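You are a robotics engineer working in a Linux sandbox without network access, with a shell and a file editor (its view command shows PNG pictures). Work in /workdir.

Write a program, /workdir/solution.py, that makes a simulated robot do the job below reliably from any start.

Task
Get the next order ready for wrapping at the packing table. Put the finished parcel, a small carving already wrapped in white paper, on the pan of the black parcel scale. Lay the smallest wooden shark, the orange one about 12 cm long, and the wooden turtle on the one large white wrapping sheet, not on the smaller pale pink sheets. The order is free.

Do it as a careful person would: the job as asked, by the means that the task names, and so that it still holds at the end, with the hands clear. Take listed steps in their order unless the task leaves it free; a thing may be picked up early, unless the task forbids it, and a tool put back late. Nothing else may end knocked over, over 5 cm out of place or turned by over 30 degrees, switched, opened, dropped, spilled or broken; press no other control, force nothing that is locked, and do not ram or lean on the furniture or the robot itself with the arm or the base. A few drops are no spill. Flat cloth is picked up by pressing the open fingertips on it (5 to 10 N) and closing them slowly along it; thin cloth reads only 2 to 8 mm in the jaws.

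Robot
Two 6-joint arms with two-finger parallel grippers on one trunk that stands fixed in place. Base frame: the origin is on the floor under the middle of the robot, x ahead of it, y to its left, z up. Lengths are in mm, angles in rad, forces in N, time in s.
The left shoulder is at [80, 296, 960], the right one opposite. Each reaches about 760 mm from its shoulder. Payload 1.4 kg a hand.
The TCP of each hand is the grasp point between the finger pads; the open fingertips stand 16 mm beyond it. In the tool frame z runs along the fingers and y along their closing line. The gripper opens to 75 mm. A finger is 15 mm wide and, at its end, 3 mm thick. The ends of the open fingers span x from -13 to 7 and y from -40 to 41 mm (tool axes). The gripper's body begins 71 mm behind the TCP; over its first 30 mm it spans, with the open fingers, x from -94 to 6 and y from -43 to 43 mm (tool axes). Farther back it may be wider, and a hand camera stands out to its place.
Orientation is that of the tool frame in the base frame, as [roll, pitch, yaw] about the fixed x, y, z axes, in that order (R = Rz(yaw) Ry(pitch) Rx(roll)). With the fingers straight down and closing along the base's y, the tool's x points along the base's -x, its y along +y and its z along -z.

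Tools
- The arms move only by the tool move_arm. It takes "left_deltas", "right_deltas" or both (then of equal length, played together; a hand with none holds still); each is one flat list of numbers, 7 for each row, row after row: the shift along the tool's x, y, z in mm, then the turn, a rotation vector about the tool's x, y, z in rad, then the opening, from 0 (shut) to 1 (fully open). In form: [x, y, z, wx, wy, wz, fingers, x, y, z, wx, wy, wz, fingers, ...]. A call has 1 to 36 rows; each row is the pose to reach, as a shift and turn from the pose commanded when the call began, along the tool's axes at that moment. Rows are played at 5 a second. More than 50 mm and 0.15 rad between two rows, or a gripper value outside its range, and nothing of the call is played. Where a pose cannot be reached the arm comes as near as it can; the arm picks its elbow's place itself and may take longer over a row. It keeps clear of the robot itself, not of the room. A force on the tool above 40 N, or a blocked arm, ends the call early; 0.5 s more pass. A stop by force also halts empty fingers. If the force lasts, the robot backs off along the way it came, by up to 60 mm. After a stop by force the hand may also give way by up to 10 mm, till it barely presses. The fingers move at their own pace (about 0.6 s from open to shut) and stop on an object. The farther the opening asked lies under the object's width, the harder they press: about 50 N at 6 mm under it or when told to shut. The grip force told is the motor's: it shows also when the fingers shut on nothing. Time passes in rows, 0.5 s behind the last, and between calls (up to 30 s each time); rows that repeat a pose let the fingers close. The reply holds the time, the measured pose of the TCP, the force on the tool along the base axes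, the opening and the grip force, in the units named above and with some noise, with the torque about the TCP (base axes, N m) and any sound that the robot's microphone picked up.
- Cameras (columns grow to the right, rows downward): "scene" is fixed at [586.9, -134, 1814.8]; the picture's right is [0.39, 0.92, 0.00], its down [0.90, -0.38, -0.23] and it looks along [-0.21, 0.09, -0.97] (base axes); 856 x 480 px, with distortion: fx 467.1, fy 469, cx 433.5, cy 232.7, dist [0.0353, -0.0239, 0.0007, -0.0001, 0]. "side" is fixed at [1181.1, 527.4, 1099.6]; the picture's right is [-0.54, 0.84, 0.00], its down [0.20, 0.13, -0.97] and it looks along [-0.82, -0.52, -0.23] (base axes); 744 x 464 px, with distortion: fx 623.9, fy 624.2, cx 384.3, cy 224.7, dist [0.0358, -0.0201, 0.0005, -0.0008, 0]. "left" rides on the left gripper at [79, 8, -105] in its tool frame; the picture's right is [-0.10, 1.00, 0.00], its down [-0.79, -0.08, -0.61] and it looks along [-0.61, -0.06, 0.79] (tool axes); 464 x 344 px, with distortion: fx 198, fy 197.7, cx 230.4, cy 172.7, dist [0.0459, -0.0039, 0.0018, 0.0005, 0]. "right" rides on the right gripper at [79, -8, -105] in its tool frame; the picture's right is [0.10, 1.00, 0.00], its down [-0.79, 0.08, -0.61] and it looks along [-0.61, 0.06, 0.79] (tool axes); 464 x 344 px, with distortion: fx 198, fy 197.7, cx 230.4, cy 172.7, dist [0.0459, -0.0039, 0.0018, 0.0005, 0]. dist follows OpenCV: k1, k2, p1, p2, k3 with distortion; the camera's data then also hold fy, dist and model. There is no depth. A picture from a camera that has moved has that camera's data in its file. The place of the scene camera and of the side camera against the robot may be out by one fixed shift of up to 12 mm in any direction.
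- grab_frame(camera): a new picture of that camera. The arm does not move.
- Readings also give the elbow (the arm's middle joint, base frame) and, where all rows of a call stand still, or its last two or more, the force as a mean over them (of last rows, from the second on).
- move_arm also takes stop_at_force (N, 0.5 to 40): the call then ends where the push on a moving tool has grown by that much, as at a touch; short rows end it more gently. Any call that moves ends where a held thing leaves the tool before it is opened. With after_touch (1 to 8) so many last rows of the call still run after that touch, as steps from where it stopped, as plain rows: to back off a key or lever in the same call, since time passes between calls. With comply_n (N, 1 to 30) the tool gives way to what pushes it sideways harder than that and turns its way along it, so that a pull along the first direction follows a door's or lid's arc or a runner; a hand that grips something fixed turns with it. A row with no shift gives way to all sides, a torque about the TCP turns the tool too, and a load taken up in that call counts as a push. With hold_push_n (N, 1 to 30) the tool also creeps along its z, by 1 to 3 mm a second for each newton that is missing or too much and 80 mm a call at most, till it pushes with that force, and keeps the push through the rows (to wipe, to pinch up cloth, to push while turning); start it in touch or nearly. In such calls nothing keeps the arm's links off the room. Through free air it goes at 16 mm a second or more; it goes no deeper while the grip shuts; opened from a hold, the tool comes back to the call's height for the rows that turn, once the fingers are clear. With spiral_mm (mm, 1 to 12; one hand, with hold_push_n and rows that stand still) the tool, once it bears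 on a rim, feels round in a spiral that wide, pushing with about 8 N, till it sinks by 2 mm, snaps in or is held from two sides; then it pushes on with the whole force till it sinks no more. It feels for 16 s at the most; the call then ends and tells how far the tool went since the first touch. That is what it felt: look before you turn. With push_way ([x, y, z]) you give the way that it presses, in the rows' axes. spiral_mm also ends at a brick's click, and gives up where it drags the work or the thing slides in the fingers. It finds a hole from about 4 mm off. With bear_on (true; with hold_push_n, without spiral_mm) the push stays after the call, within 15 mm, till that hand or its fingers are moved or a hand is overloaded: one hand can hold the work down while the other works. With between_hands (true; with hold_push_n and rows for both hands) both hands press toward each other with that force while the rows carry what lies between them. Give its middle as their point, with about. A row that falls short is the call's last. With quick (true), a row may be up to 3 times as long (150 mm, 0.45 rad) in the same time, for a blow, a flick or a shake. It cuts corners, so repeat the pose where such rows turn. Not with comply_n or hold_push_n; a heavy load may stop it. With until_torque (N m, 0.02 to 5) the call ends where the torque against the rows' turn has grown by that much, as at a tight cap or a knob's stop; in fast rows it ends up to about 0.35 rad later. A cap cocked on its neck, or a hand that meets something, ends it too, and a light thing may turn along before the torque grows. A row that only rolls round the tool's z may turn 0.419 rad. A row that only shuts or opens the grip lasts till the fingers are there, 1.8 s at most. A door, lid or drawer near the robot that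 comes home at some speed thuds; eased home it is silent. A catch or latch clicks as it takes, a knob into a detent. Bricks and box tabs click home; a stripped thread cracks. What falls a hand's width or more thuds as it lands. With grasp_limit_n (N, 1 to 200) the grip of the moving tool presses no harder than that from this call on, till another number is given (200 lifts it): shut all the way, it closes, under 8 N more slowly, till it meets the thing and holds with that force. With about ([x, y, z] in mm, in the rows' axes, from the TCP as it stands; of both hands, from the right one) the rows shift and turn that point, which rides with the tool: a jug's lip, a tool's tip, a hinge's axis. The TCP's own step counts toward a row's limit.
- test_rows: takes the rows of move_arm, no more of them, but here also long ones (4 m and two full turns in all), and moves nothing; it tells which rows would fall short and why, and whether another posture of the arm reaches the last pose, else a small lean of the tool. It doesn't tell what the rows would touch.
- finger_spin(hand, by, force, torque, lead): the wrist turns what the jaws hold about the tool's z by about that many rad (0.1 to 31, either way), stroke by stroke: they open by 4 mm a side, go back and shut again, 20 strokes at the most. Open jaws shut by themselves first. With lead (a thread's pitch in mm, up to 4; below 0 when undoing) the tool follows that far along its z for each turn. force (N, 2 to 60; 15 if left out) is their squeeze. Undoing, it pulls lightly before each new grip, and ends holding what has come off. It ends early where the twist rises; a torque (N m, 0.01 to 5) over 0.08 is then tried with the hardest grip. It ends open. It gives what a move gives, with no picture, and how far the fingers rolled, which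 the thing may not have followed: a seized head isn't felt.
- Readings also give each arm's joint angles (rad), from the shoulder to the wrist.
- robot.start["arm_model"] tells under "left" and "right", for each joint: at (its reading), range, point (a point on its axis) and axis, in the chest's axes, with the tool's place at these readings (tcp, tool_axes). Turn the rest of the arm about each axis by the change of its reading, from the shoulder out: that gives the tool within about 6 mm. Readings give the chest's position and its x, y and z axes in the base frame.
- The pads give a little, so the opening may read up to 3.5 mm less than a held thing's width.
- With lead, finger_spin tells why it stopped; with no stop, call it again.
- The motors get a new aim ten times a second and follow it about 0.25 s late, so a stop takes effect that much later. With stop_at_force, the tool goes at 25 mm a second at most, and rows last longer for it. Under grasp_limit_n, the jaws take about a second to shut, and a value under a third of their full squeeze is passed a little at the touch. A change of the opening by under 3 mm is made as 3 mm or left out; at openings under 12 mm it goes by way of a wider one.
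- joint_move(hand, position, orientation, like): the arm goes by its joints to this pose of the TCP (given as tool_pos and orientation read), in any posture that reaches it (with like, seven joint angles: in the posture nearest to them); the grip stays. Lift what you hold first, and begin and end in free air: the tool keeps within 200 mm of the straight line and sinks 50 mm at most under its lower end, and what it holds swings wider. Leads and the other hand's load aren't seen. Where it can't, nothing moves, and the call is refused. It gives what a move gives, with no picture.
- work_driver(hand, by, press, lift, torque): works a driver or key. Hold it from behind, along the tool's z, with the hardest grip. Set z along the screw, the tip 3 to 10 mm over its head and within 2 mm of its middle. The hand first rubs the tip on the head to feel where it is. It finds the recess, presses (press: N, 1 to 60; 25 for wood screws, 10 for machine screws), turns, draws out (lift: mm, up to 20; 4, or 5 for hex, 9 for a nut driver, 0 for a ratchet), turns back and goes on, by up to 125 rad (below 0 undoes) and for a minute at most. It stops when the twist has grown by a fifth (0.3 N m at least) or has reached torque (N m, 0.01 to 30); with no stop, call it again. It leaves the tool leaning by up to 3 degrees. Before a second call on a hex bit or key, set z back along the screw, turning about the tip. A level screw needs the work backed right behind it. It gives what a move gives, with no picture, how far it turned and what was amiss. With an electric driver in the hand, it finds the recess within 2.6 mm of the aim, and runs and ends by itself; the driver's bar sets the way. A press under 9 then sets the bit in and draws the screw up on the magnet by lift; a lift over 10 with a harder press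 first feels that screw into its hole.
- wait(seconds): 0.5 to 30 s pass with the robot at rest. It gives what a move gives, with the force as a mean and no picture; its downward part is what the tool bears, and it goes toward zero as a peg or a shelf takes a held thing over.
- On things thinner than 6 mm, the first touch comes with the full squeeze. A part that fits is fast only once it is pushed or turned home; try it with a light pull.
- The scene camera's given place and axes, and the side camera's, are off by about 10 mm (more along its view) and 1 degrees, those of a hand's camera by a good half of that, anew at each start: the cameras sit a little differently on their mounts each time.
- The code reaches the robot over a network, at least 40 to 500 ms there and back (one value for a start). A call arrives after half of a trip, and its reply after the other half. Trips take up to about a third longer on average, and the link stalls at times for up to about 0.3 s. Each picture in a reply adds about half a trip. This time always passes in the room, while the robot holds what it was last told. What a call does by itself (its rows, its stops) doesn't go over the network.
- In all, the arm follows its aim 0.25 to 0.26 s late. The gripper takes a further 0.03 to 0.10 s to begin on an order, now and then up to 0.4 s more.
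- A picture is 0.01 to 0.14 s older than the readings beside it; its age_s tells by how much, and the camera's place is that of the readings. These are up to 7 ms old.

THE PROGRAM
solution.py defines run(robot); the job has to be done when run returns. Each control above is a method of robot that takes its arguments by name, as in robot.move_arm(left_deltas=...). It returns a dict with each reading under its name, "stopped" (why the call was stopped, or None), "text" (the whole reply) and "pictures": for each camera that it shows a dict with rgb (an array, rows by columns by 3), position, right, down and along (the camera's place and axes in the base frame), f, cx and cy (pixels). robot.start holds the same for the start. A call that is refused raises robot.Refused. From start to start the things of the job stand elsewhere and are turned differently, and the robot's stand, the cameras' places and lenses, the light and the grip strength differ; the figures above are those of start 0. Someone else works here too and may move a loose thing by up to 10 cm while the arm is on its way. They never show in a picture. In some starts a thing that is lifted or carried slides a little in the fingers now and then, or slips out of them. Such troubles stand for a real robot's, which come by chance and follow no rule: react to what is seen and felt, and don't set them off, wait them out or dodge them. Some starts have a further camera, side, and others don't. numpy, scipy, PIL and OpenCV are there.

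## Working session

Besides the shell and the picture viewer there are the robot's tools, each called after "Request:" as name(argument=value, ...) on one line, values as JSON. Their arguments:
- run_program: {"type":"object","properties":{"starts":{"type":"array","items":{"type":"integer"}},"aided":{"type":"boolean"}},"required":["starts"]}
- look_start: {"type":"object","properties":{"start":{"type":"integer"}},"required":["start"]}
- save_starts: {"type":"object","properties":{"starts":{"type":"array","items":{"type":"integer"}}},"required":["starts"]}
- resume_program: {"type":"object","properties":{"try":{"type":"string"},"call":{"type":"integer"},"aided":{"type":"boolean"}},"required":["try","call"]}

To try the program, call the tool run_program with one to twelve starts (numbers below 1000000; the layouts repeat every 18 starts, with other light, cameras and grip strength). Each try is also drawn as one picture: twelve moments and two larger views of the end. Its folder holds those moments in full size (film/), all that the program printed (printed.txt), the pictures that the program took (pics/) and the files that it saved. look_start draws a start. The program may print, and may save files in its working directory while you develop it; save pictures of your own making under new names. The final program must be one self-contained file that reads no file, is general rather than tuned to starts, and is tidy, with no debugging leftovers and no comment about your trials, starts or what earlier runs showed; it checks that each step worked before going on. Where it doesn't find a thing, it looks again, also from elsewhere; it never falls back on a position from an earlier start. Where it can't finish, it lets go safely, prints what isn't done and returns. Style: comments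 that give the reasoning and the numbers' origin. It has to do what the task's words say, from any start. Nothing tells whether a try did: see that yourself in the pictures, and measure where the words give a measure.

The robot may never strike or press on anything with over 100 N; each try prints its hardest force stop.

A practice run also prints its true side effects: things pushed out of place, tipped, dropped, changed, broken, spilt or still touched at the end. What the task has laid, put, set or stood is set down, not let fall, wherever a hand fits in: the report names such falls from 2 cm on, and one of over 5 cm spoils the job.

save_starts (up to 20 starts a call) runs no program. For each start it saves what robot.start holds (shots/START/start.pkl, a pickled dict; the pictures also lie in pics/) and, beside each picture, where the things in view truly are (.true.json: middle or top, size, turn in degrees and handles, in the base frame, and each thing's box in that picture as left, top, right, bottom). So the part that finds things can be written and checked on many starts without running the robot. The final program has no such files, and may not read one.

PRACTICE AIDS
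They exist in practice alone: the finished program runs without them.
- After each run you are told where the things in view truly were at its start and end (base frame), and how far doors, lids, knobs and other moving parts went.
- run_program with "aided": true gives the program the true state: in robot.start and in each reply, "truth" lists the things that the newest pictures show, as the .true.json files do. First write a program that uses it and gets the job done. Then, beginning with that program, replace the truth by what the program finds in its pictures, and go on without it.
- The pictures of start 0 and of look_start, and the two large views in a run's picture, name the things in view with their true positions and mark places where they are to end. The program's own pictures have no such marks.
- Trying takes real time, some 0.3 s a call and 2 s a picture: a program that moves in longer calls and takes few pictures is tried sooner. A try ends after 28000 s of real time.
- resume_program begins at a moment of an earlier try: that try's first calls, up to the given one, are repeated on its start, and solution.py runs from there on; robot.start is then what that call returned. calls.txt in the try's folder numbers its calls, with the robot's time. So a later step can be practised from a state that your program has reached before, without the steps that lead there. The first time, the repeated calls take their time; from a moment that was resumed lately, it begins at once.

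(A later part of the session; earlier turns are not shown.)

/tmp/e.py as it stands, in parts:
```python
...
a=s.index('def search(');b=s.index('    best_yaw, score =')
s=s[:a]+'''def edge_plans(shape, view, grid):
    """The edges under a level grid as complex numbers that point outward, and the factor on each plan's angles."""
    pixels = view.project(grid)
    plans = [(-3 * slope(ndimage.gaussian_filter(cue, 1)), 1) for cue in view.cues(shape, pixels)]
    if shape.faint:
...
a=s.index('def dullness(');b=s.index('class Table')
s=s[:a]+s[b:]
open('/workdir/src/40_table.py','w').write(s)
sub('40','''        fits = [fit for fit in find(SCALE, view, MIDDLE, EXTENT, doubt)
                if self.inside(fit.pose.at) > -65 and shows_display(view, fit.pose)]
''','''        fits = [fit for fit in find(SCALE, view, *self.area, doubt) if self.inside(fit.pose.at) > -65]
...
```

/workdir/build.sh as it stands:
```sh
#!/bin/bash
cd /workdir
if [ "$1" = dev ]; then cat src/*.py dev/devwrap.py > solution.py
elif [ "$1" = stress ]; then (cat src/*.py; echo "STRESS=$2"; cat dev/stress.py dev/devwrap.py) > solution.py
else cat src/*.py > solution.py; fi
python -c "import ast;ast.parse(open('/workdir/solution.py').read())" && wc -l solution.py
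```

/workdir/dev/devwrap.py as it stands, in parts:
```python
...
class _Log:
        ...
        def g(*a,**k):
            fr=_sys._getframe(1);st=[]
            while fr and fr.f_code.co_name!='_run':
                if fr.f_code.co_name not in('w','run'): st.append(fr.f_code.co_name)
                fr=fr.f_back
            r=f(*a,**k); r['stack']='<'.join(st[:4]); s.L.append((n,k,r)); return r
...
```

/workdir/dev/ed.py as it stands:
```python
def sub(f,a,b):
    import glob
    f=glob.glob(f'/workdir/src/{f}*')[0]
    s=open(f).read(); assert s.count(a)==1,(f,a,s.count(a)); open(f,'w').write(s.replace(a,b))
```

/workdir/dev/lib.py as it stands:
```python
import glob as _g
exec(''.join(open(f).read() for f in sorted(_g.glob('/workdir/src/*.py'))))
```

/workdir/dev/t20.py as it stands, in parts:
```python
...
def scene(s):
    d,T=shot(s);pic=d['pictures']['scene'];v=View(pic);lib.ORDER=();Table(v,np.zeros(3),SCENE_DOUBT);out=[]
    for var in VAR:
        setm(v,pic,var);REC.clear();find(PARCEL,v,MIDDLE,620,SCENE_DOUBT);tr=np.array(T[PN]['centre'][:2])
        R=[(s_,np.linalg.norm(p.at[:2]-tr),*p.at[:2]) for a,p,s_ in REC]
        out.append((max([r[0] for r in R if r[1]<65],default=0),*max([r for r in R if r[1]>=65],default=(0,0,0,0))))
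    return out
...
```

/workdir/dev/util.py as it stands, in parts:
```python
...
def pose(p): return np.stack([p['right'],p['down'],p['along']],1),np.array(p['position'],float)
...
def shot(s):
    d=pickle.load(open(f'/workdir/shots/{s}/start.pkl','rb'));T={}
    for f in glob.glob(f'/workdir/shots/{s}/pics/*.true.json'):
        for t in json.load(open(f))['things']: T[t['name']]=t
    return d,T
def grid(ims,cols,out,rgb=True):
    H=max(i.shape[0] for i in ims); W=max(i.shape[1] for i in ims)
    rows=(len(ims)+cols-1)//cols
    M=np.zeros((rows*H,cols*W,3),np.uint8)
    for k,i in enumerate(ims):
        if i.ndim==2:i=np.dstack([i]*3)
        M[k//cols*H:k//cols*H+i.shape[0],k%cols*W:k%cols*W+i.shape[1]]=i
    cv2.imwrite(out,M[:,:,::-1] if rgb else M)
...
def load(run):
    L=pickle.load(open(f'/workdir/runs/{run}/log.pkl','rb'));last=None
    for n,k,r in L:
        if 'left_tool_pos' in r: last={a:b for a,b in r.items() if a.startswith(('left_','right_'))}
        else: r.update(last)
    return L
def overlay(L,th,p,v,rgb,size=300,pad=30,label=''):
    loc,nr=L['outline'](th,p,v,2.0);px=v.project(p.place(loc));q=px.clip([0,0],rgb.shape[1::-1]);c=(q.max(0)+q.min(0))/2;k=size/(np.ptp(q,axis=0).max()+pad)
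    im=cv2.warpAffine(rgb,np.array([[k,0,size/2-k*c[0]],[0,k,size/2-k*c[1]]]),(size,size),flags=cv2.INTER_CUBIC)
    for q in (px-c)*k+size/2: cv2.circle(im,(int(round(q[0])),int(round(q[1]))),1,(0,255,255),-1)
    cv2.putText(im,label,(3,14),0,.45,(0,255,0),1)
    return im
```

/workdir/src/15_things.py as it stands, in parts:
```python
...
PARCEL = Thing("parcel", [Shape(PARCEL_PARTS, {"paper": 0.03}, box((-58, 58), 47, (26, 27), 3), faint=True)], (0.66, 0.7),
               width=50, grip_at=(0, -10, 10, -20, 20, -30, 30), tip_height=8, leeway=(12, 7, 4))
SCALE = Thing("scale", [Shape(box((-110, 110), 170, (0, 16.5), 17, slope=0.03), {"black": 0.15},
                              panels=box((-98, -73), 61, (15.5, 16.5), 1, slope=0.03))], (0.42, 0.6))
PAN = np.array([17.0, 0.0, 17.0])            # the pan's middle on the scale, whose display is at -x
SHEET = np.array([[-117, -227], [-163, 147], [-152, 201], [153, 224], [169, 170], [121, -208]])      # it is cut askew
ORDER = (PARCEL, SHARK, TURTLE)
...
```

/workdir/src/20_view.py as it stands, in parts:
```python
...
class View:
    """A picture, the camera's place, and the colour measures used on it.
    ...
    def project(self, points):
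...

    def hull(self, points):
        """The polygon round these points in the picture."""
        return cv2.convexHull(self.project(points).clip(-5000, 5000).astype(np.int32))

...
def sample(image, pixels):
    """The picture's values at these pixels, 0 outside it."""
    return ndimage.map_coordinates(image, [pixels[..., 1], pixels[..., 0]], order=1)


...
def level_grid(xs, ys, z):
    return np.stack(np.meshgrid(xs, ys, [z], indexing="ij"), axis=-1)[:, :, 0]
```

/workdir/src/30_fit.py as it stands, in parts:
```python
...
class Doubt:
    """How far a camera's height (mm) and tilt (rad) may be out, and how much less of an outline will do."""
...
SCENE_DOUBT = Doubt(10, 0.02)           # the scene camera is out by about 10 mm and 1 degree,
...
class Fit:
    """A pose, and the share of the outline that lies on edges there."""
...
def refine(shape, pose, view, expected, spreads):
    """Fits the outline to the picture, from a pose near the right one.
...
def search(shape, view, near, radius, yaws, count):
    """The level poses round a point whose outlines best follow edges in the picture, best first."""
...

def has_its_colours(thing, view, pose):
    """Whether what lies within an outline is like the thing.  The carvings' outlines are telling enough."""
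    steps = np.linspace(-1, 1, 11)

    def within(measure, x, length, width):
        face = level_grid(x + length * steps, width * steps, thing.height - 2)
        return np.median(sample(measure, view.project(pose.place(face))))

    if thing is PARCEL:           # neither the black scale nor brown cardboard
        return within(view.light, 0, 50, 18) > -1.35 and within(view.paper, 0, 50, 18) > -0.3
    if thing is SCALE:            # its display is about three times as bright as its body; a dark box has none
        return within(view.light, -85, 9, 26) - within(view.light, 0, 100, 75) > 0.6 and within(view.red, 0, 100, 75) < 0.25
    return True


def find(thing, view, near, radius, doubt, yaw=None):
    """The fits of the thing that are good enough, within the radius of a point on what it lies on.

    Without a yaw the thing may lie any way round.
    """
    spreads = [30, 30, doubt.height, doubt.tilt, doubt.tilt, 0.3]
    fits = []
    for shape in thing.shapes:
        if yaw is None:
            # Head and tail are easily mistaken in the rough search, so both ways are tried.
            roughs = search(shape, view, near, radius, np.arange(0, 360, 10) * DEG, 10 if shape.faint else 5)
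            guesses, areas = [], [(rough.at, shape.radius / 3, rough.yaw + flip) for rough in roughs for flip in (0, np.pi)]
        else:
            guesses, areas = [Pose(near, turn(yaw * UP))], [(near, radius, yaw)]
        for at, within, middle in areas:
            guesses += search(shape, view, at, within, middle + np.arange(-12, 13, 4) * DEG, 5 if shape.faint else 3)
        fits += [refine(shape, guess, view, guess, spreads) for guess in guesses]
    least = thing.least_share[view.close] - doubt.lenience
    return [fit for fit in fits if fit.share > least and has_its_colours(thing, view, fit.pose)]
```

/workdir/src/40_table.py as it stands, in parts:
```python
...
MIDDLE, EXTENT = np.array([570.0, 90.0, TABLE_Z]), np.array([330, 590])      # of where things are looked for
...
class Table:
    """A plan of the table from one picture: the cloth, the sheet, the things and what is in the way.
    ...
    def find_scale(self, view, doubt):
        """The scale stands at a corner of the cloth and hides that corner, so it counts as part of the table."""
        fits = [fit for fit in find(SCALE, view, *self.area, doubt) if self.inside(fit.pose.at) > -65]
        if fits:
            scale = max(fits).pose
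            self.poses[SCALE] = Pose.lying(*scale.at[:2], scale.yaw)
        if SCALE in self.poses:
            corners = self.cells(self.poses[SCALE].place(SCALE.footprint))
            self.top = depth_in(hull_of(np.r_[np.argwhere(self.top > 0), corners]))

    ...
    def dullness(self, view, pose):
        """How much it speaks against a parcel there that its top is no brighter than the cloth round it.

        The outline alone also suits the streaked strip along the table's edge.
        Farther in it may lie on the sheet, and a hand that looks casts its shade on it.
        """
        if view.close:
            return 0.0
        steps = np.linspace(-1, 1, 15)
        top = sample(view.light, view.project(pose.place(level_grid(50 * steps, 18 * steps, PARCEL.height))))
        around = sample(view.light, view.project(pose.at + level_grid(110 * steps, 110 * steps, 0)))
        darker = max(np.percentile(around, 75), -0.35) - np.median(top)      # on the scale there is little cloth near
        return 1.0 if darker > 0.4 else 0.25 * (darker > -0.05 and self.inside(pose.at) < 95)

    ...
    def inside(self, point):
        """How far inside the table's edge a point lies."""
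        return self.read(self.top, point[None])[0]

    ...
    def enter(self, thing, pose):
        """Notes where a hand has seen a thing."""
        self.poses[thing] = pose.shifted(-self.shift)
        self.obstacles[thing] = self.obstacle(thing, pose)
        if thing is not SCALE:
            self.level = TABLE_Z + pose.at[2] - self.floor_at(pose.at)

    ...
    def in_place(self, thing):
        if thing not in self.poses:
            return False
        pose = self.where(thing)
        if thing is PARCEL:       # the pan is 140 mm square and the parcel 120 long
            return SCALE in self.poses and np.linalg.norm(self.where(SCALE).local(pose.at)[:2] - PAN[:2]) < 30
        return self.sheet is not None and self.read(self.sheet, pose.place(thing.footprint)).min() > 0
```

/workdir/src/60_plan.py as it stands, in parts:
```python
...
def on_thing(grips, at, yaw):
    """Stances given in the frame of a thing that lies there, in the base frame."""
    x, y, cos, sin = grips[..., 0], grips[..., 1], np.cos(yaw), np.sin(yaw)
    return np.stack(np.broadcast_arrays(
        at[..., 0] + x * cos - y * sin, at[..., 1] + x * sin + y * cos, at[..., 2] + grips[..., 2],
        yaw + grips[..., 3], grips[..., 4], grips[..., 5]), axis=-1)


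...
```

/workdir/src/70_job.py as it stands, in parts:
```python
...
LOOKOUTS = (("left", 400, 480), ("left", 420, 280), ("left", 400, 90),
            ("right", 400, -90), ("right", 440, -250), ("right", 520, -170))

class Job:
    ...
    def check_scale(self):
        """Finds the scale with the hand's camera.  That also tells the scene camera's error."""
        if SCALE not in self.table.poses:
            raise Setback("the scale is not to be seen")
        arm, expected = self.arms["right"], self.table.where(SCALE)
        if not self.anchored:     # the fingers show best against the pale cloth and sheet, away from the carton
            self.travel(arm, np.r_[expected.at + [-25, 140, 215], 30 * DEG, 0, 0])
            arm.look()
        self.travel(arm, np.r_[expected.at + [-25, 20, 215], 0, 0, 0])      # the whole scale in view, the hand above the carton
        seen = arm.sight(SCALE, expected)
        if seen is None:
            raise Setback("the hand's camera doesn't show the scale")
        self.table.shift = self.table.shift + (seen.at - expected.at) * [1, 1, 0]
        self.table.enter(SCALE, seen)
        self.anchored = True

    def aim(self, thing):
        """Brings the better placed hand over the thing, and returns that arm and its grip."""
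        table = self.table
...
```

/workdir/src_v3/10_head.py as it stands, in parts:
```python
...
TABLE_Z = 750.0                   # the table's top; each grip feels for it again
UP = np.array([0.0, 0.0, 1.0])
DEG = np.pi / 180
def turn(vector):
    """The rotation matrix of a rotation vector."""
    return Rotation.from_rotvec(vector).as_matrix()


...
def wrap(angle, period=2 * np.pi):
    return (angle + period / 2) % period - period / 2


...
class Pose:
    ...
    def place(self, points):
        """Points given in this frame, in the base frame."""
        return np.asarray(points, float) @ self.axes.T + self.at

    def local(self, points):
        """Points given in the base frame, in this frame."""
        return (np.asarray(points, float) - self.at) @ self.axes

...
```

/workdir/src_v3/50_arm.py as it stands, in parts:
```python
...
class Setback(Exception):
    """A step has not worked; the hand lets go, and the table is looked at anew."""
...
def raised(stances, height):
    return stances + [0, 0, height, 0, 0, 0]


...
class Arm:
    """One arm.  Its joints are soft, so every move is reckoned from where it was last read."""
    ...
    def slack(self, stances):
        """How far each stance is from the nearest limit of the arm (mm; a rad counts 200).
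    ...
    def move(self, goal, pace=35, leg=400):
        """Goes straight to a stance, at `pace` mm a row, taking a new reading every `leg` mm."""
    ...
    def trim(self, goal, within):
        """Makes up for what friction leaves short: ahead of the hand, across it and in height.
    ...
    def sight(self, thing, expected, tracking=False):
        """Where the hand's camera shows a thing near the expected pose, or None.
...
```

View /workdir/runs/015_start103/film.png

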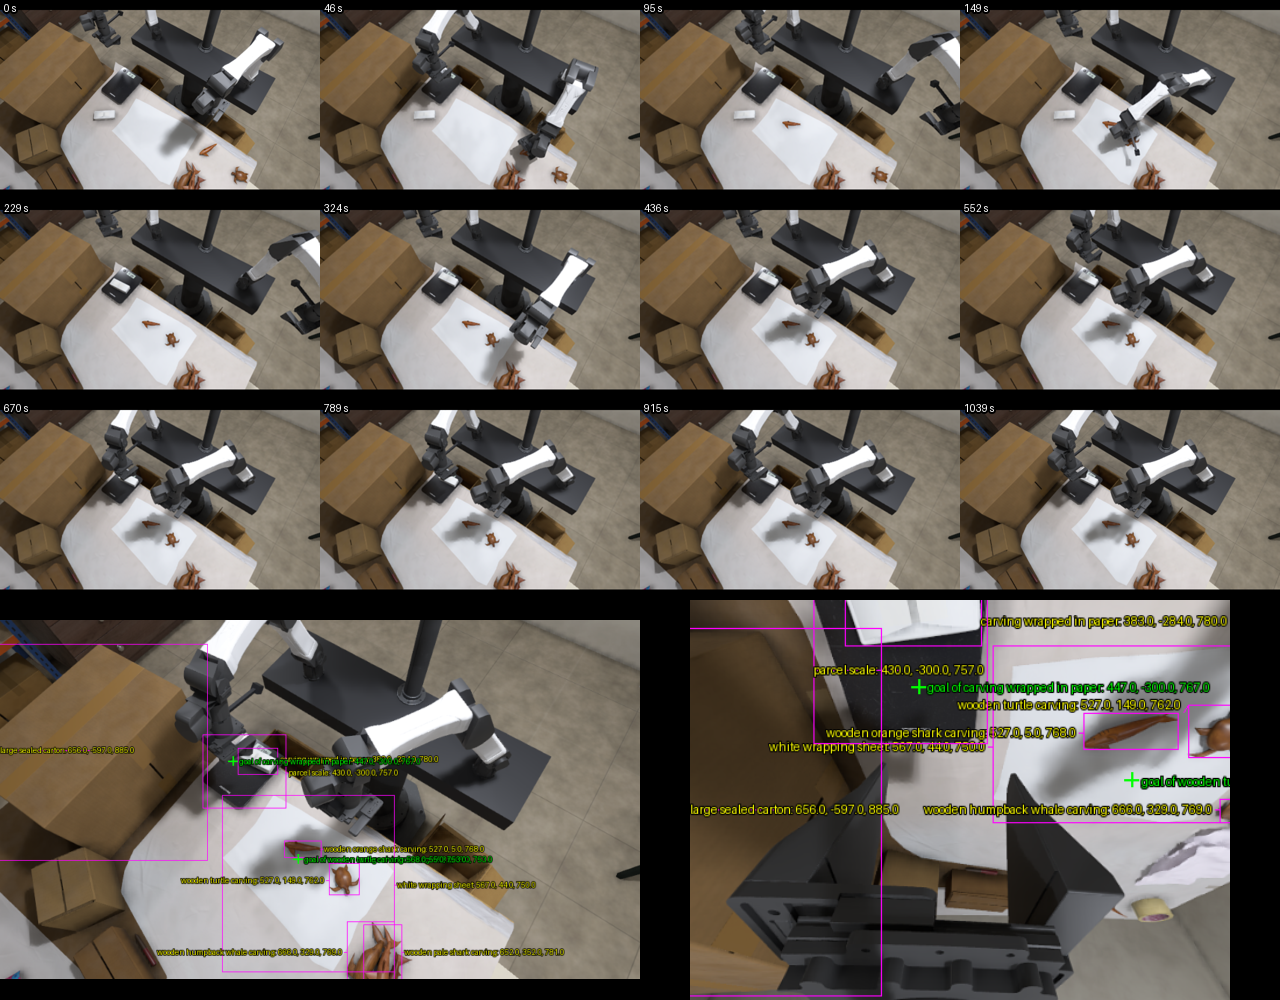

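```bash
cd /workdir; cat > /tmp/sc2.py <<'EOF'
import sys;sys.path.insert(0,'/workdir/dev')
from util import *
import lib
from lib import *
L=load(sys.argv[1]);ims=[]
idx=[i for i,(n,k,r) in enumerate(L) if k.get('camera')=='scene'];print(idx)
for i in map(int,sys.argv[2].split(',')):
    pic=L[i][2]['pictures']['scene'];v=View(pic)
    F=sorted(find(SCALE,v,MIDDLE,EXTENT,Doubt(10,.02,.15)),reverse=True);out=[]
    for f in F:
        if all(np.linalg.norm(f.pose.at-g.pose.at)>8 or abs(wrap(f.pose.yaw-g.pose.yaw))>.2 for g in out): out.append(f)
    print(i,[(round(f.share,2),f.pose.at.round().tolist(),round(f.pose.yaw/DEG)) for f in out[:5]])
    for f in (out+out+out)[:3]: ims.append(overlay(lib.__dict__,SCALE.shapes[0],f.pose,v,pic['rgb'],340,70,f'{i} {f.share:.2f} {f.pose.yaw/DEG:.0f}'))
grid(ims,3,'/workdir/dev/a.png')
EOF
python /tmp/sc2.py 015_start103 5,6,156
```

```text
[5, 6, 63, 110, 156, 171, 191, 211, 231, 251, 271, 291, 311, 331, 351, 371, 391, 411, 431]
5 [(np.float64(0.45), [471.0, -223.0, 743.0], -90), (np.float64(0.34), [275.0, 223.0, 751.0], -88), (np.float64(0.33), [276.0, 134.0, 751.0], 90), (np.float64(0.31), [275.0, 162.0, 749.0], 91)]
6 [(np.float64(0.56), [448.0, -254.0, 740.0], 1), (np.float64(0.44), [471.0, -223.0, 744.0], -90), (np.float64(0.34), [276.0, 222.0, 754.0], -88), (np.float64(0.3), [275.0, 155.0, 747.0], 91)]
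156 [(np.float64(0.5), [471.0, -218.0, 754.0], 89), (np.float64(0.44), [470.0, -279.0, 757.0], -90), (np.float64(0.43), [471.0, -225.0, 741.0], -90), (np.float64(0.42), [343.0, -205.0, 738.0], 89), (np.float64(0.38), [350.0, -161.0, 746.0], 82)]
```

View /workdir/dev/a.png

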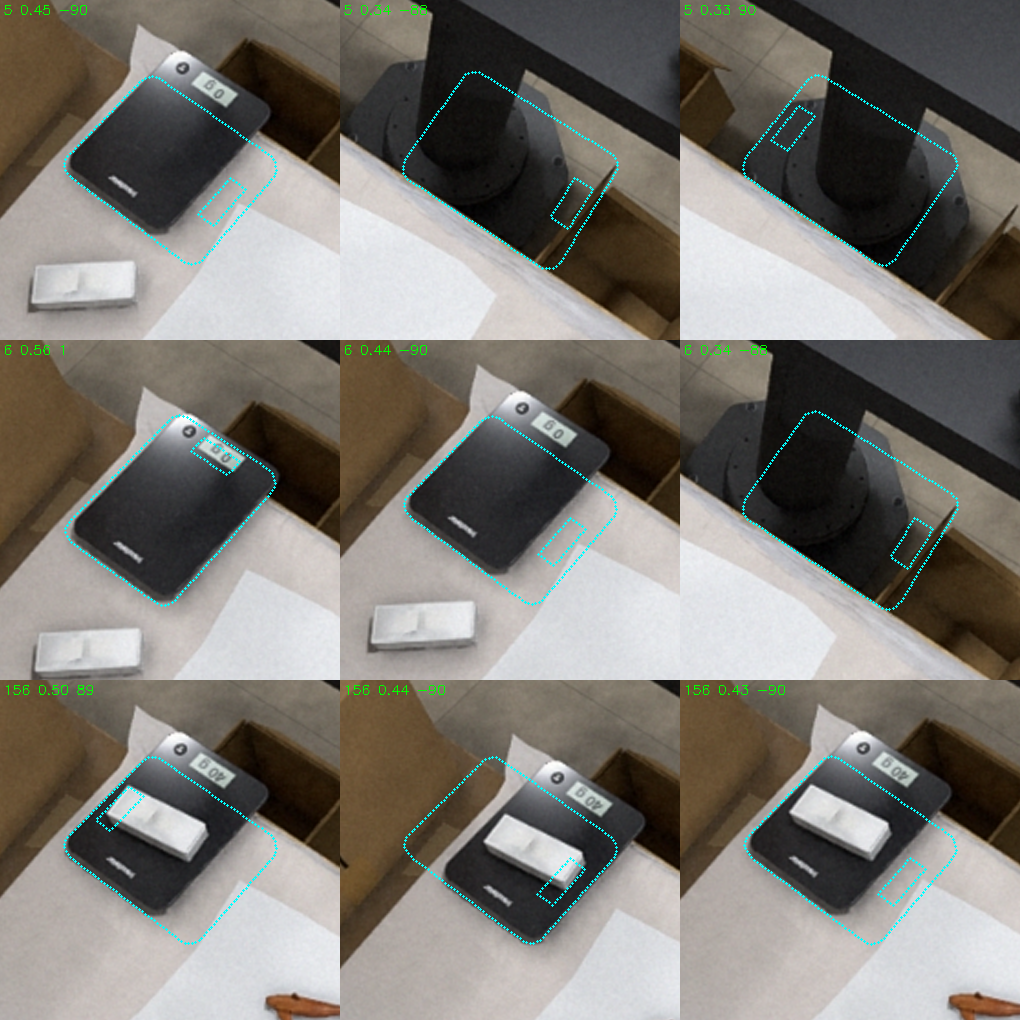

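```bash
cd /workdir; cat > /tmp/sc3.py <<'EOF'
import sys,time;sys.path.insert(0,'/workdir/dev')
from util import *
import lib
from lib import *
L=load(sys.argv[1]);ims=[];sh=SCALE.shapes[0]
for i in map(int,sys.argv[2].split(',')):
    pic=L[i][2]['pictures']['scene'];v=View(pic)
    t=time.time();R=search(sh,v,MIDDLE,EXTENT,np.arange(0,360,10)*DEG,12);print(i,time.time()-t,[(*r.at[:2].round().astype(int).tolist(),round(r.yaw/DEG)) for r in R])
    G=search(sh,v,np.array([440,-252,750.]),40,np.arange(-12,13,4)*DEG,3)
    for g in G:
        t=time.time();f=refine(sh,g,v,g,[30,30,10,.02,.02,.3]);print('   ',g.at,round(g.yaw/DEG),'->',round(f.share,2),f.pose.at,round(f.pose.yaw/DEG),has_its_colours(SCALE,v,f.pose),round(time.time()-t,3))
        ims.append(overlay(lib.__dict__,sh,f.pose,v,pic['rgb'],340,70,f'{i} {f.share:.2f} {f.pose.yaw/DEG:.0f}'))
grid(ims,3,'/workdir/dev/a.png')
EOF
python /tmp/sc3.py 015_start103 5,156,171
```

```text
5 0.13566017150878906 [(464, -227, -90), (464, -267, 90), (286, 189, -90), (286, 163, 90), (286, 235, -90), (405, -227, 160), (504, -439, 180), (279, 434, -90), (319, -148, 110), (286, 394, 90), (358, -148, 90), (286, 321, -90)]
    [ 433.39 -238.78  750.  ] 0 -> 0.56 [ 447.42 -253.43  741.25] 1 True 0.009
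156 0.12420439720153809 [(464, -221, 90), (464, -287, -90), (352, -155, 80), (345, -201, 90), (286, 189, -90), (286, 235, -90), (504, -439, 180), (312, -148, 110), (279, 434, -90), (306, 394, 80), (279, 394, 90)]
    [ 433.39 -245.39  750.  ] 0 -> 0.57 [ 447.33 -254.97  738.34] 1 True 0.009
171 0.13190722465515137 [(484, -221, -90), (484, -267, 90), (286, 189, -90), (286, 235, -90), (286, 136, -100), (504, -439, 180), (372, -234, 170), (279, 434, -90), (306, 394, 80), (358, -148, 90), (325, -141, 120), (279, -207, 90)]
    [ 459.83 -238.78  750.  ] 0 -> 0.58 [ 448.03 -255.26  737.49] 1 True 0.009
```

View /workdir/dev/a.png

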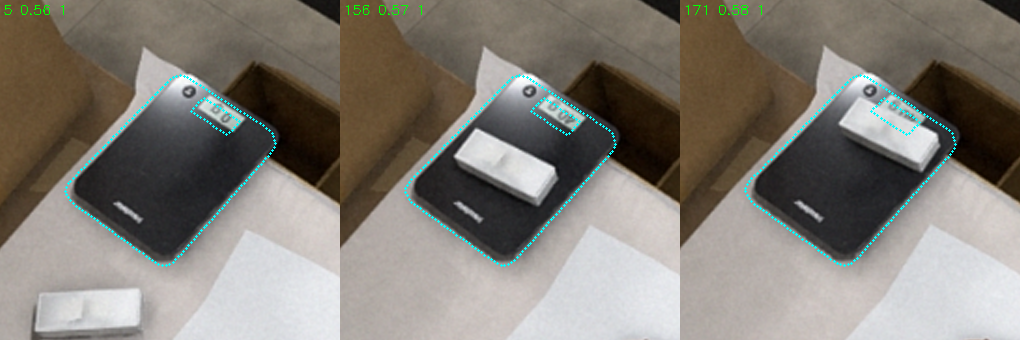

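```bash
cd /workdir; cat > /tmp/e6.py <<'EOF'
import sys;sys.path.insert(0,'/workdir/dev')
from ed import sub
sub('30','''def has_its_colours(thing, view, pose):
    """Whether what lies within an outline is like the thing.  The carvings' outlines are telling enough."""
    steps = np.linspace(-1, 1, 11)

    def within(measure, x, length, width):
        face = level_grid(x + length * steps, width * steps, thing.height - 2)
        return np.median(sample(measure, view.project(pose.place(face))))

    if thing is PARCEL:           # neither the black scale nor brown cardboard
        return within(view.light, 0, 50, 18) > -1.35 and within(view.paper, 0, 50, 18) > -0.3
    if thing is SCALE:            # its display is about three times as bright as its body; a dark box has none
        return within(view.light, -85, 9, 26) - within(view.light, 0, 100, 75) > 0.6 and within(view.red, 0, 100, 75) < 0.25
    return True
''','''def has_its_colours(thing, view, pose):
    """Whether what lies within an outline is like the thing.  The carvings' outlines are telling enough."""
    def usual(measure, face):
        return np.median(view.on_face(measure, pose, face))

    if thing is PARCEL:           # neither the black scale nor brown cardboard
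        return usual(view.light, PARCEL_TOP) > -1.35 and usual(view.paper, PARCEL_TOP) > -0.3
    if thing is SCALE:            # its display is about three times as bright as its body; a dark box has none
        return usual(view.light, DISPLAY) - usual(view.light, SCALE_TOP) > 0.6 and usual(view.red, SCALE_TOP) < 0.25
    return True
''')
sub('30','''            # Head and tail are easily mistaken in the rough search, so both ways are tried.
            roughs = search(shape, view, near, radius, np.arange(0, 360, 10) * DEG, 10 if shape.faint else 5)
            guesses, areas = [], [(rough.at, shape.radius / 3, rough.yaw + flip) for rough in roughs for flip in (0, np.pi)]
''','''            roughs = search(shape, view, near, radius, np.arange(0, 360, 10) * DEG, 10 if shape.faint else 5)
            # The rough search easily mistakes head for tail, and the sides of the nearly square scale for its ends.
            flips = np.arange(0, 360, 90 if thing is SCALE else 180) * DEG
            guesses, areas = [], [(rough.at, shape.radius / 2.5, rough.yaw + flip) for rough in roughs for flip in flips]
''')
sub('20','''    def hull(self, points):''','''    def on_face(self, measure, pose, face):
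        """A measure's values all over a level rectangle of a thing: its middle, half length and half width."""
        x, y, z, length, width = face
        steps = np.linspace(-1, 1, 13)
        return sample(measure, self.project(pose.place(level_grid(x + length * steps, y + width * steps, z))))

    def hull(self, points):''')
sub('15','''SHEET = np.array(''','''PARCEL_TOP, SCALE_TOP, DISPLAY = (0, 0, 30, 50, 18), (0, 0, 18, 100, 75), (-85, 0, 18, 9, 26)      # see View.on_face
SHEET = np.array(''')
sub('40','''        steps = np.linspace(-1, 1, 15)
        top = sample(view.light, view.project(pose.place(level_grid(50 * steps, 18 * steps, PARCEL.height))))
        around = sample(view.light, view.project(pose.at + level_grid(110 * steps, 110 * steps, 0)))
''','''        top, around = view.on_face(view.light, pose, PARCEL_TOP), view.on_face(view.light, pose, (0, 0, 0, 110, 110))
''')
sub('40','''        fits = [fit for fit in find(SCALE, view, *self.area, doubt) if self.inside(fit.pose.at) > -65]
        if fits:
            scale = max(fits).pose
''','''        known = self.poses.get(SCALE)
        fits = find(SCALE, view, known.at, 110, doubt, known.yaw) if known else find(SCALE, view, *self.area, doubt)
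        # Glare or a dark background can hide half of its outline, so how black it is inside counts as much.
        fits = [Fit(fit.share + np.mean(view.on_face(view.light, fit.pose, SCALE_TOP) < -0.7), fit.pose)
                for fit in fits if self.inside(fit.pose.at) > -65]
        if fits:
            scale = max(fits).pose
''')
sub('70','''        if seen is None:
            raise Setback("the hand's camera doesn't show the scale")
        self.table.shift = self.table.shift + (seen.at - expected.at) * [1, 1, 0]
        self.table.enter(SCALE, seen)
        self.anchored = True
''','''        if seen is None:
            del self.table.poses[SCALE]            # so it is looked for everywhere again
            raise Setback("the hand's camera doesn't show the scale")
        if abs(wrap(seen.yaw - expected.yaw)) < 15 * DEG:      # else the two cameras haven't seen the same
            self.table.shift = self.table.shift + (seen.at - expected.at) * [1, 1, 0]
            self.anchored = True
        self.table.enter(SCALE, seen)
''')
sub('70','("right", 520, -170)','("right", 450, -170)')
EOF
python /tmp/e6.py; export OMP_NUM_THREADS=1 OPENBLAS_NUM_THREADS=1; python dev/mkset.py; cat > dev/s2.py <<'EOF'
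"""scale detection over saved scene pictures"""
import sys,time;sys.path.insert(0,'/workdir/dev')
from util import *
import lib
from lib import *
from multiprocessing import Pool
S=pickle.load(open('/workdir/dev/scene.pkl','rb'))
lib.Table.find_order=lambda *a:None;lib.white_sheet=lambda *a:None
f0=lib.find;REC=[]
def rec(*a):
    o=f0(*a);REC.extend(o);return o
lib.find=rec
def one(c):
    REC.clear();v=View(c['pic']);t=Table(v,SCENE_DOUBT);tr=np.array(c['truth']['scale']['centre'][:2])
    F=[(f.share+np.mean(v.on_face(v.light,f.pose,SCALE_TOP)<-.7),f.share,f.pose) for f in REC if t.inside(f.pose.at)>-65]
    good=lambda p:np.linalg.norm(p.at[:2]-tr)<75 and abs(p.yaw)<.15
    p=t.poses.get(SCALE);ok=p is not None and good(p)
    T=max([f[:2] for f in F if good(f[2])],default=(0,0));Fa=max([f[:2] for f in F if not good(f[2]) or p is not None and np.linalg.norm((f[2].at-p.at)[:2])>25],default=(0,0))
    t2=Table(v,SCENE_DOUBT,t) if p else t
    return c['name'],ok,*T,*Fa,np.linalg.norm(t2.poses[SCALE].at-p.at) if p else 0
if __name__=='__main__':
    with Pool(2) as p: R=p.map(one,S)
    print(len(R),'bad',[r for r in R if not r[1]])
    print('least share',[(r[0],round(r[3],2)) for r in sorted(R,key=lambda r:r[3])[:8]])
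    print('least margin',[(r[0],round(r[2]-r[4],2)) for r in sorted(R,key=lambda r:r[2]-r[4])[:8]])
    print('tracking',[(r[0],round(r[6])) for r in sorted(R,key=lambda r:-r[6])[:8]])
EOF
time python dev/s2.py;  python - <<'EOF'
import sys;sys.path.insert(0,'/workdir/dev')
from util import *
from lib import *
class R: start=shot(0)[0]
for s,x,y in LOOKOUTS: print(s,x,y,Arm(R,s).slack(np.array([x, y, TABLE_Z + 220, 0, 5 * DEG, 0])))
EOF
```

```text
1070 344
344 bad []
least share [('007_start7#126', np.float64(0.5)), ('015_start25#51', np.float64(0.54)), ('015_start25#100', np.float64(0.55)), ('012_start25#246', np.float64(0.55)), ('012_start25#290', np.float64(0.55)), ('012_start25#205', np.float64(0.55)), ('012_start25#169', np.float64(0.55)), ('012_start25#187', np.float64(0.55))]
least margin [('015_start103#156', np.float64(0.01)), ('010_start2#81', np.float64(0.04)), ('010_start2#48', np.float64(0.04)), ('010_start15#126', np.float64(0.04)), ('007_start2#127', np.float64(0.06)), ('011_start24#83', np.float64(0.06)), ('011_start24#53', np.float64(0.06)), ('012_start22#53', np.float64(0.08))]
tracking [('011_start24#31', 1), ('011_start24#83', 1), ('011_start24#53', 1), ('015_start103#110', 1), ('s47', 1), ('015_start103#63', 1), ('014_start38#44', 1), ('015_start103#5', 0)]
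left 400 480 36.17413078282992
left 420 280 47.4329173610148
left 400 90 27.865994959819986
right 400 -90 27.80129298269265
right 440 -250 37.401592422437034
right 450 -170 20.076829655203056
real	2m23.144s
user	4m29.213s
sys	0m3.644s
```

```bash
cd /workdir; cat > /tmp/sc4.py <<'EOF'
import sys,time;sys.path.insert(0,'/workdir/dev')
from util import *
import lib
from lib import *
S={c['name']:c for c in pickle.load(open('/workdir/dev/scene.pkl','rb'))}
for n in sys.argv[1:]:
    v=View(S[n]['pic']);F=sorted([(f.share+np.mean(v.on_face(v.light,f.pose,SCALE_TOP)<-.7),f.share,*f.pose.at,f.pose.yaw/DEG) for f in find(SCALE,v,MIDDLE,EXTENT,SCENE_DOUBT)],reverse=True);o=[]
    for f in F:
        if all(np.abs(np.subtract(f,g)[2:]).max()>8 for g in o): o.append(f)
    print(n,np.array(o[:4]),sep='\n')
EOF
python /tmp/sc4.py 015_start103#156 010_start2#81 010_start15#126 011_start24#83
```

```text
015_start103#156
[[   1.2     0.57  447.36 -254.93  738.44    0.81]
 [   1.19    0.42  342.67 -205.5   737.13   89.05]
 [   1.14    0.43  470.58 -278.81  758.52  -89.99]
 [   1.1     0.45  376.19 -181.12  746.41  179.16]]
010_start2#81
[[   1.32    0.62  396.62 -307.14  744.36    0.63]
 [   1.28    0.43  296.23 -299.44  747.78  174.54]
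 [   1.06    0.46  425.79 -309.76  737.1   179.49]]
010_start15#126
[[   1.33    0.62  371.64 -305.78  750.22   -0.65]
 [   1.28    0.44  269.17 -313.89  738.76 -176.69]
 [   1.1     0.45  399.33 -308.84  741.29  178.45]]
011_start24#83
[[   1.63    0.72  384.43 -323.8   747.54   -0.1 ]
 [   1.57    0.69  387.29 -327.13  741.49  178.62]
 [   1.33    0.54  418.57 -326.36  743.55  178.53]]
```

```bash
cd /workdir; python - <<'EOF'
import sys;sys.path.insert(0,'/workdir/dev')
from ed import sub
sub('15','(0.42, 0.6))','(0.47, 0.6))')
from util import *
from lib import *
import time
L=load('015_start103');t=None
for i in (5,156,171):
    t0=time.time();t=Table(View(L[i][2]['pictures']['scene']),SCENE_DOUBT,t);print(i,round(time.time()-t0,1),{k.name:(p.at.round(),round(p.yaw/DEG)) for k,p in t.poses.items()},[t.in_place(x) for x in ORDER])
EOF
./build.sh dev; python dev/tell.py 015_start26 sight,calls,grip 10 40 | cut -c1-200
```

```text
5 6.6 {'scale': (array([ 447., -253.,  750.]), 1), 'parcel': (array([ 651., -194.,  750.]), 129), 'shark': (array([460., 384., 750.]), -23), 'turtle': (array([471., 583., 750.]), -71)} [np.False_, np.False_, np.False_]
156 6.0 {'scale': (array([ 447., -256.,  750.]), 1), 'parcel': (array([ 464., -237.,  767.]), 99), 'shark': (array([532.,  48., 750.]), -60), 'turtle': (array([532., 195., 750.]), 53)} [np.True_, np.True_, np.True_]
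171 5.6 {'scale': (array([ 448., -256.,  750.]), 1), 'parcel': (array([ 397., -229.,  767.]), -81), 'shark': (array([532.,  48., 750.]), -60), 'turtle': (array([532., 195., 750.]), 53)} [np.False_, np.True_, np.True_]
1255 solution.py
10 23.4 r move<travel<check_scale 4 [ 383.3 -267.4  966.8] F [-3.9  1.  -1.1] w 75.0  
11 sight scale exp [ 408.5 -287.   750. ] -0.7 seen [ 426.8 -296.5  742.2] 1.1 0.89 slant [-0.8 -3.6] 0.52 true [430.0, -300.0] -90.0
11 grip l parcel 3333.3 None
11 grip r parcel 8.4 [ 20.4   1.4  24.4 180.   40.    5. ]
12 26.8 r move<travel<aim 7 [ 495.5 -260.9  922.7] F [-0.1 -0.5  1.1] w 75.0  
13 28.9 r move<travel<aim 7 [ 602.4 -248.5  864.1] F [-4.8 -1.9  0.3] w 75.0  
14 sight parcel exp [ 699.3 -286.4  750. ] 150.1 seen [ 719.8 -294.   748.5] 150.7 0.81 slant [ 0.5 -1.6] 0.59 true [705.0, -290.0] -29.0
14 grip r parcel 14.5 [ 20.4   1.4  24.4 180.   40.    5. ]
15 30.7 r move<travel<aim 2 [ 629.5 -253.8  871.2] F [-6.4  0.2  0. ] w 75.0  
16 sight parcel exp [ 719.8 -294.   748.5] 150.7 seen [ 705.4 -288.2  754.7] 151.0 0.82 slant [-1.8 -2.4] 0.59 true [705.0, -290.0] -29.0
16 grip r parcel 9.3 [ 20.4   1.4  24.4 180.   40.    5. ]
17 32.5 r move<travel<aim 2 [ 610.8 -254.   861.3] F [ 8.4  0.9 -1.3] w 75.0  
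18 sight parcel exp [ 705.4 -288.2  754.7] 151.0 seen [ 712.9 -282.1  745. ] 151.5 0.79 slant [-4.5 -3.6] 0.58 true [705.0, -290.0] -29.0
19 34.9 r move<settle<take 6 [ 664.4 -256.   825. ] F [-7.1  0.   0. ] w 75.0  
20 36.1 r trim<settle<take 3 [ 668.8 -255.6  815.3] F [0.  0.4 2.4] w 75.0  
21 37.5 r trim<settle<take 3 [ 661.4 -262.1  800.1] F [2.3 0.5 0.4] w 75.0  
22 38.5 r trim<settle<take 2 [ 659.9 -262.2  799.6] F [ 4.7  1.2 -0.5] w 75.0  
23 39.6 r trim<settle<take 2 [ 656.5 -262.8  803.2] F [ 0.6  1.2 -2.3] w 75.0  
24 sight parcel exp [ 712.9 -282.1  745. ] 151.5 seen [ 707.2 -289.2  752.6] 151.2 0.76 slant [-4. -5.] 0.56 true [705.0, -290.0] -29.0
25 42.1 r move<take<put_in_place 6 [ 695.3 -282.1  804.8] F [-7.6  0.2  0.1] w 75.0  
26 43.6 r move<let_go<recover 4 [ 689.7 -283.5  819.6] F [-3.6  0.4 -1. ] w 75.0  
27 44.9 r move<let_go<recover 3 [ 695.8 -282.5  865.2] F [ 1.   0.2 -2.4] w 75.0  
28 48.0 r move<travel<park 10 [ 429.5 -346.1 1009.1] F [ 3.4 -0.3  1.3] w 75.0  
29 50.8 r move<travel<park 11 [ 251.1 -410.5  999.7] F [-1.5  1.8 -1.4] w 75.0  
30 grip l shark 3.2 [-7.   0.  20.6  0.  30.   0. ]
30 grip r shark 3333.3 None
31 60.7 l move<travel<aim 7 [292.4 405.5 933.1] F [2.5 1.5 0.8] w 75.0  
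32 62.8 l move<travel<aim 7 [418.1 279.7 865.6] F [-3.6  2.3 -0.8] w 75.0  
33 sight shark exp [447.5 330.1 750. ] 61.4 seen [442.1 336.6 743.2] 61.6 0.91 slant [-1.1  1.7] 0.66 true [438.0, 333.0] 62.0
33 grip l shark 3.1 [-7.   0.  20.6  0.  30.   0. ]
34 64.9 l move<travel<aim 2 [415.5 279.4 861.7] F [-0.7 -0.9  0.7] w 75.0  
35 sight shark exp [442.1 336.6 743.2] 61.6 seen [443.1 337.3 743.3] 62.1 0.92 slant [-0.7  2.9] 0.65 true [438.0, 333.0] 62.0
36 67.1 l move<settle<take 5 [425.4 308.  814.8] F [ 0.  -0.9  1.7] w 53.1  
37 sight shark exp [443.1 337.3 743.3] 62.1 seen [443.5 333.9 743.4] 61.6 0.91 slant [-0.6  3.5] true [438.0, 333.0] 62.0
38 69.6 l move<take<put_in_place 7 [436.2 326.  768.2] F [-3.3  0.1  1.1] w 53.1  
39 70.7 l trim<take<put_in_place 2 [436.8 325.7 764.3] F [-2.9 -0.3  1.4] w 53.1  
40 sight shark exp [443.5 333.9 743.4] 61.6 seen [444.4 334.  742.7] 61.9 0.78 slant [-0.   4.2] true [438.0, 333.0] 62.0
```

```bash
cd /workdir; grep -h . runs/0{09,1?}_*/printed.txt | sed 's/[0-9]\+/N/g' | cut -c1-70 | sort | uniq -c | sort -rn | head -30; grep -l "came down" runs/*/printed.txt; python dev/tell.py 015_start26 sight,calls,grip 100 135 | cut -c1-200
```

```text
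     29 Done: the parcel is on the scale, the shark and the turtle are on the 
     24 parcel: the scale is not to be seen
     14 looking round: it is out of reach
      9 parcel: the hand's camera doesn't show it
      9 Not done: the parcel is not in its place
      8 turtle: it slipped out of the fingers
      8 shark: TEST let go
      8 parcel: no grip can be reached
      8 parcel: TEST let go
      7 turtle: TEST let go
      6 turtle: it is no longer where it was
      6 parcel: it is no longer where it was
      5 stop the hand's camera doesn't show it
      5 retry the hand's camera doesn't show it
      5 parcel: it is not to be seen
      4 parcel: a move was refused: row N steps farther than a row can; nothin
      2 turtle: stopped in row N (left hand): the held thing left the tool; th
      2 turtle: TEST shifted by [-N. -N.]
      2 shark: it slipped out of the fingers
      2 shark: TEST shifted by [N. N.]
      2 parcel: TEST shifted by [-N.  N.]
      1 turtle: TEST shifted by [ N. N.]
      1 turtle: TEST shifted by [ N. -N.]
      1 turtle: TEST shifted by [  N. -N.]
      1 shark: the grip is N mm wide, not about N
      1 shark: stopped in row N (left hand): the held thing left the tool; the
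      1 shark: TEST shifted by [-N. N.]
      1 shark: TEST shifted by [-N. -N.]
      1 shark: TEST shifted by [ N. -N.]
      1 shark: TEST shifted by [ -N. -N.]
runs/013_start30/printed.txt
runs/015_start26/printed.txt
100 sight parcel exp [ 699.7 -285.3  750. ] -29.8 seen [ 713.5 -288.9  746.4] -29.4 0.72 slant [-1.3 -2.6] 0.58 true [705.0, -290.0] -29.0
100 grip r parcel 11.7 [-20.4  -1.4  24.4   0.   40.    5. ]
101 174.6 r move<travel<aim 2 [ 625.  -246.5  868.4] F [-4.9 -0.9  0.6] w 75.0  
102 sight parcel exp [ 713.5 -288.9  746.4] -29.4 seen [ 704.7 -290.3  752.4] -28.2 0.84 slant [-0.1 -4.1] 0.6 true [705.0, -290.0] -29.0
103 177.0 r move<settle<take 6 [ 650.7 -271.8  814.7] F [-6.7 -0.6  1.6] w 75.0  
104 sight parcel exp [ 704.7 -290.3  752.4] -28.2 seen [ 706.8 -291.8  755.3] -29.0 0.78 slant [-0.8 -4.2] 0.56 true [705.0, -290.0] -29.0
105 179.3 r move<take<put_in_place 6 [ 690.7 -283.6  789.6] F [-8.7 -0.5  1.6] w 75.0  
106 180.4 r trim<take<put_in_place 2 [ 690.3 -283.4  780.8] F [-1.6  1.4  1.6] w 75.0  
107 sight parcel exp [ 706.8 -291.8  755.3] -29.0 seen [ 708.6 -292.   755.5] -28.6 0.78 slant [-1.4 -4.6] 0.55 true [705.0, -290.0] -29.0
108 184.5 r set_fingers<take<put_in_place 6 [ 690.2 -284.   779.9] F [ 1.7 -0.3 -0.1] w 51.0  
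109 187.1 r move<settle<carry 6 [ 685.4 -281.7  806.3] F [ 7.8  0.6 -2.1] w 51.0  
110 188.5 r trim<settle<carry 3 [ 684.5 -283.9  821.1] F [ 4.7  0.5 -1.4] w 51.0  
111 190.2 r move<carry<put_in_place 5 [ 624.  -287.6  824.3] F [ 4.9  1.  -2.4] w 51.0  
112 191.9 r move<carry<put_in_place 5 [ 556.  -291.2  821.2] F [ 5.   1.1 -2.4] w 50.7  
113 193.6 r move<carry<put_in_place 5 [ 492.1 -294.4  818.7] F [ 4.5  1.  -2.7] w 50.7  
114 195.3 r move<carry<put_in_place 5 [ 423.2 -297.8  814. ] F [ 3.9  0.5 -1.5] w 50.7  
115 196.5 r touch_down<let_go<put_in_place 2 [ 425.4 -296.6  816. ] F [3.4 1.2 0. ] w 50.7  
116 197.8 r touch_down<let_go<put_in_place 2 [ 426.1 -297.6  814.1] F [-4.   0.8  1.9] w 50.7  
117 198.9 r touch_down<let_go<put_in_place 2 [ 427.1 -296.8  812.5] F [-2.3 -0.9 -0.3] w 50.7  
118 200.0 r touch_down<let_go<put_in_place 2 [ 426.6 -296.6  808.5] F [ 0.  -1.2  3.8] w 50.7  
119 201.1 r touch_down<let_go<put_in_place 2 [ 425.8 -296.5  804.2] F [-4.  -1.2  2. ] w 50.7  
120 202.2 r touch_down<let_go<put_in_place 2 [ 426.4 -297.5  801.3] F [-1.7  1.8  2.5] w 50.7  
121 203.4 r touch_down<let_go<put_in_place 2 [ 426.6 -297.4  799. ] F [-3.4  0.7  1.9] w 50.7  
122 204.7 r touch_down<let_go<put_in_place 2 [ 427.5 -296.   796.9] F [-0.4 -0.7 -0.3] w 50.7  
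123 205.8 r touch_down<let_go<put_in_place 2 [ 429.1 -296.9  796.5] F [ 0.  -0.5  2.6] w 50.4  
124 206.9 r touch_down<let_go<put_in_place 2 [ 431.  -297.2  795.3] F [-0.3  0.6  4.6] w 50.1  
125 208.7 r touch_down<let_go<put_in_place 2 [ 432.7 -295.9  794.8] F [-2.2 -1.4  3.7] w 49.8  
126 209.9 r touch_down<let_go<put_in_place 2 [ 436.1 -295.9  794.5] F [-3.4  0.3  2.3] w 49.5  
127 211.3 r touch_down<let_go<put_in_place 2 [ 438.9 -296.4  793.4] F [-3.3  0.7  7.6] w 49.5  
128 212.4 r touch_down<let_go<put_in_place 2 [ 441.  -295.5  793.3] F [-2.3  0.   7.1] w 49.5  
129 213.9 r touch_down<let_go<put_in_place 2 [ 433.7 -295.8  797.4] F [ 3.7 -0.5 -3. ] w 49.5  
130 215.4 r set_fingers<let_go<put_in_place 3 [ 428.8 -295.4  793.8] F [ 0.8  0.  -2. ] w 69.6  
131 216.9 r move<let_go<put_in_place 4 [ 424.9 -297.4  834. ] F [-1.1  1.1 -2.3] w 69.6  
132 218.2 r move<let_go<put_in_place 3 [ 428.3 -295.4  864.7] F [-0.1 -0.5 -2.5] w 69.6  
133 219.2 r set_fingers<let_go<put_in_place 1 [ 429.2 -295.4  866.2] F [ 1.7 -0.7 -2.5] w 74.4  
134 221.4 r move<travel<park 6 [ 323.2 -351.7  936.7] F [ 2.5 -0.5  1.8] w 74.4  
135 224.5 r move<travel<park 12 [ 251.1 -408.2  997.3] F [-2.4  1.4 -2.2] w 74.4  
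```

```bash
cd /workdir; cat > /tmp/e7.py <<'EOF'
import sys;sys.path.insert(0,'/workdir/dev')
from ed import sub
sub('70','''            arm.move(raised(goal, 6), pace=10)
            if arm.reading.at[2] > goal[2] + 20:
                raise Setback("the fingers came down on something")
            arm.trim(goal, height_only)
            seen = arm.sight(thing, pose, tracking=True)
            # Once the fingers are round the parcel they hide much of it; the grip's width will tell.
            if seen is None and thing is not PARCEL:
                raise Setback("it is no longer where it was")
            pose = seen or pose
            goal = on_thing(grip, pose.at, pose.yaw)
            arm.trim(goal, height_only)                        # too high, the jaws ride up a round back
            miss = pose.local(arm.reading.at) - grip[:3]
''','''            arm.move(raised(goal, 6), pace=10)
            # A hand left far too high is held by friction or rests on the thing; only a look tells which.
            low = arm.reading.at[2] < goal[2] + 20
            if low:
                arm.trim(goal, height_only)
            seen = arm.sight(thing, pose, tracking=True)
            # Once the fingers are round the parcel they hide much of it; the grip's width will tell.
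            if seen is None and not (low and thing is PARCEL):
                raise Setback("it is no longer where it was")
            pose = seen or pose
            if not low and abs(pose.local(arm.reading.at)[1] - grip[1]) > thing.leeway[1]:
                raise Setback("a finger came down on it")
            goal = on_thing(grip, pose.at, pose.yaw)
            arm.trim(goal, height_only)                        # too high, the jaws ride up a round back
            miss = pose.local(arm.reading.at) - grip[:3]
''')
sub('50','''        level = turn(goal[3] * UP)
        for _ in range(4):
            short = (goal[:3] - self.reading.at) @ level
            short[np.abs(short) <= within] = 0
            if not short.any():
                return
            steps = np.linspace(0, level @ short, int(np.linalg.norm(short) / 10) + 2)
''','''        level, aim = turn(goal[3] * UP), self.reading.at
        for _ in range(4):
            short = (goal[:3] - self.reading.at) @ level
            short[np.abs(short) <= within] = 0
            if not short.any():
                return
            if self.reading.at[2] - aim[2] > 28:   # more than friction accounts for
                raise Setback("the hand rests on something")
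            aim = aim + level @ short
            steps = np.linspace(0, level @ short, int(np.linalg.norm(short) / 10) + 2)
''')
EOF
python /tmp/e7.py; ./build.sh dev
```

```text
1261 solution.py
```

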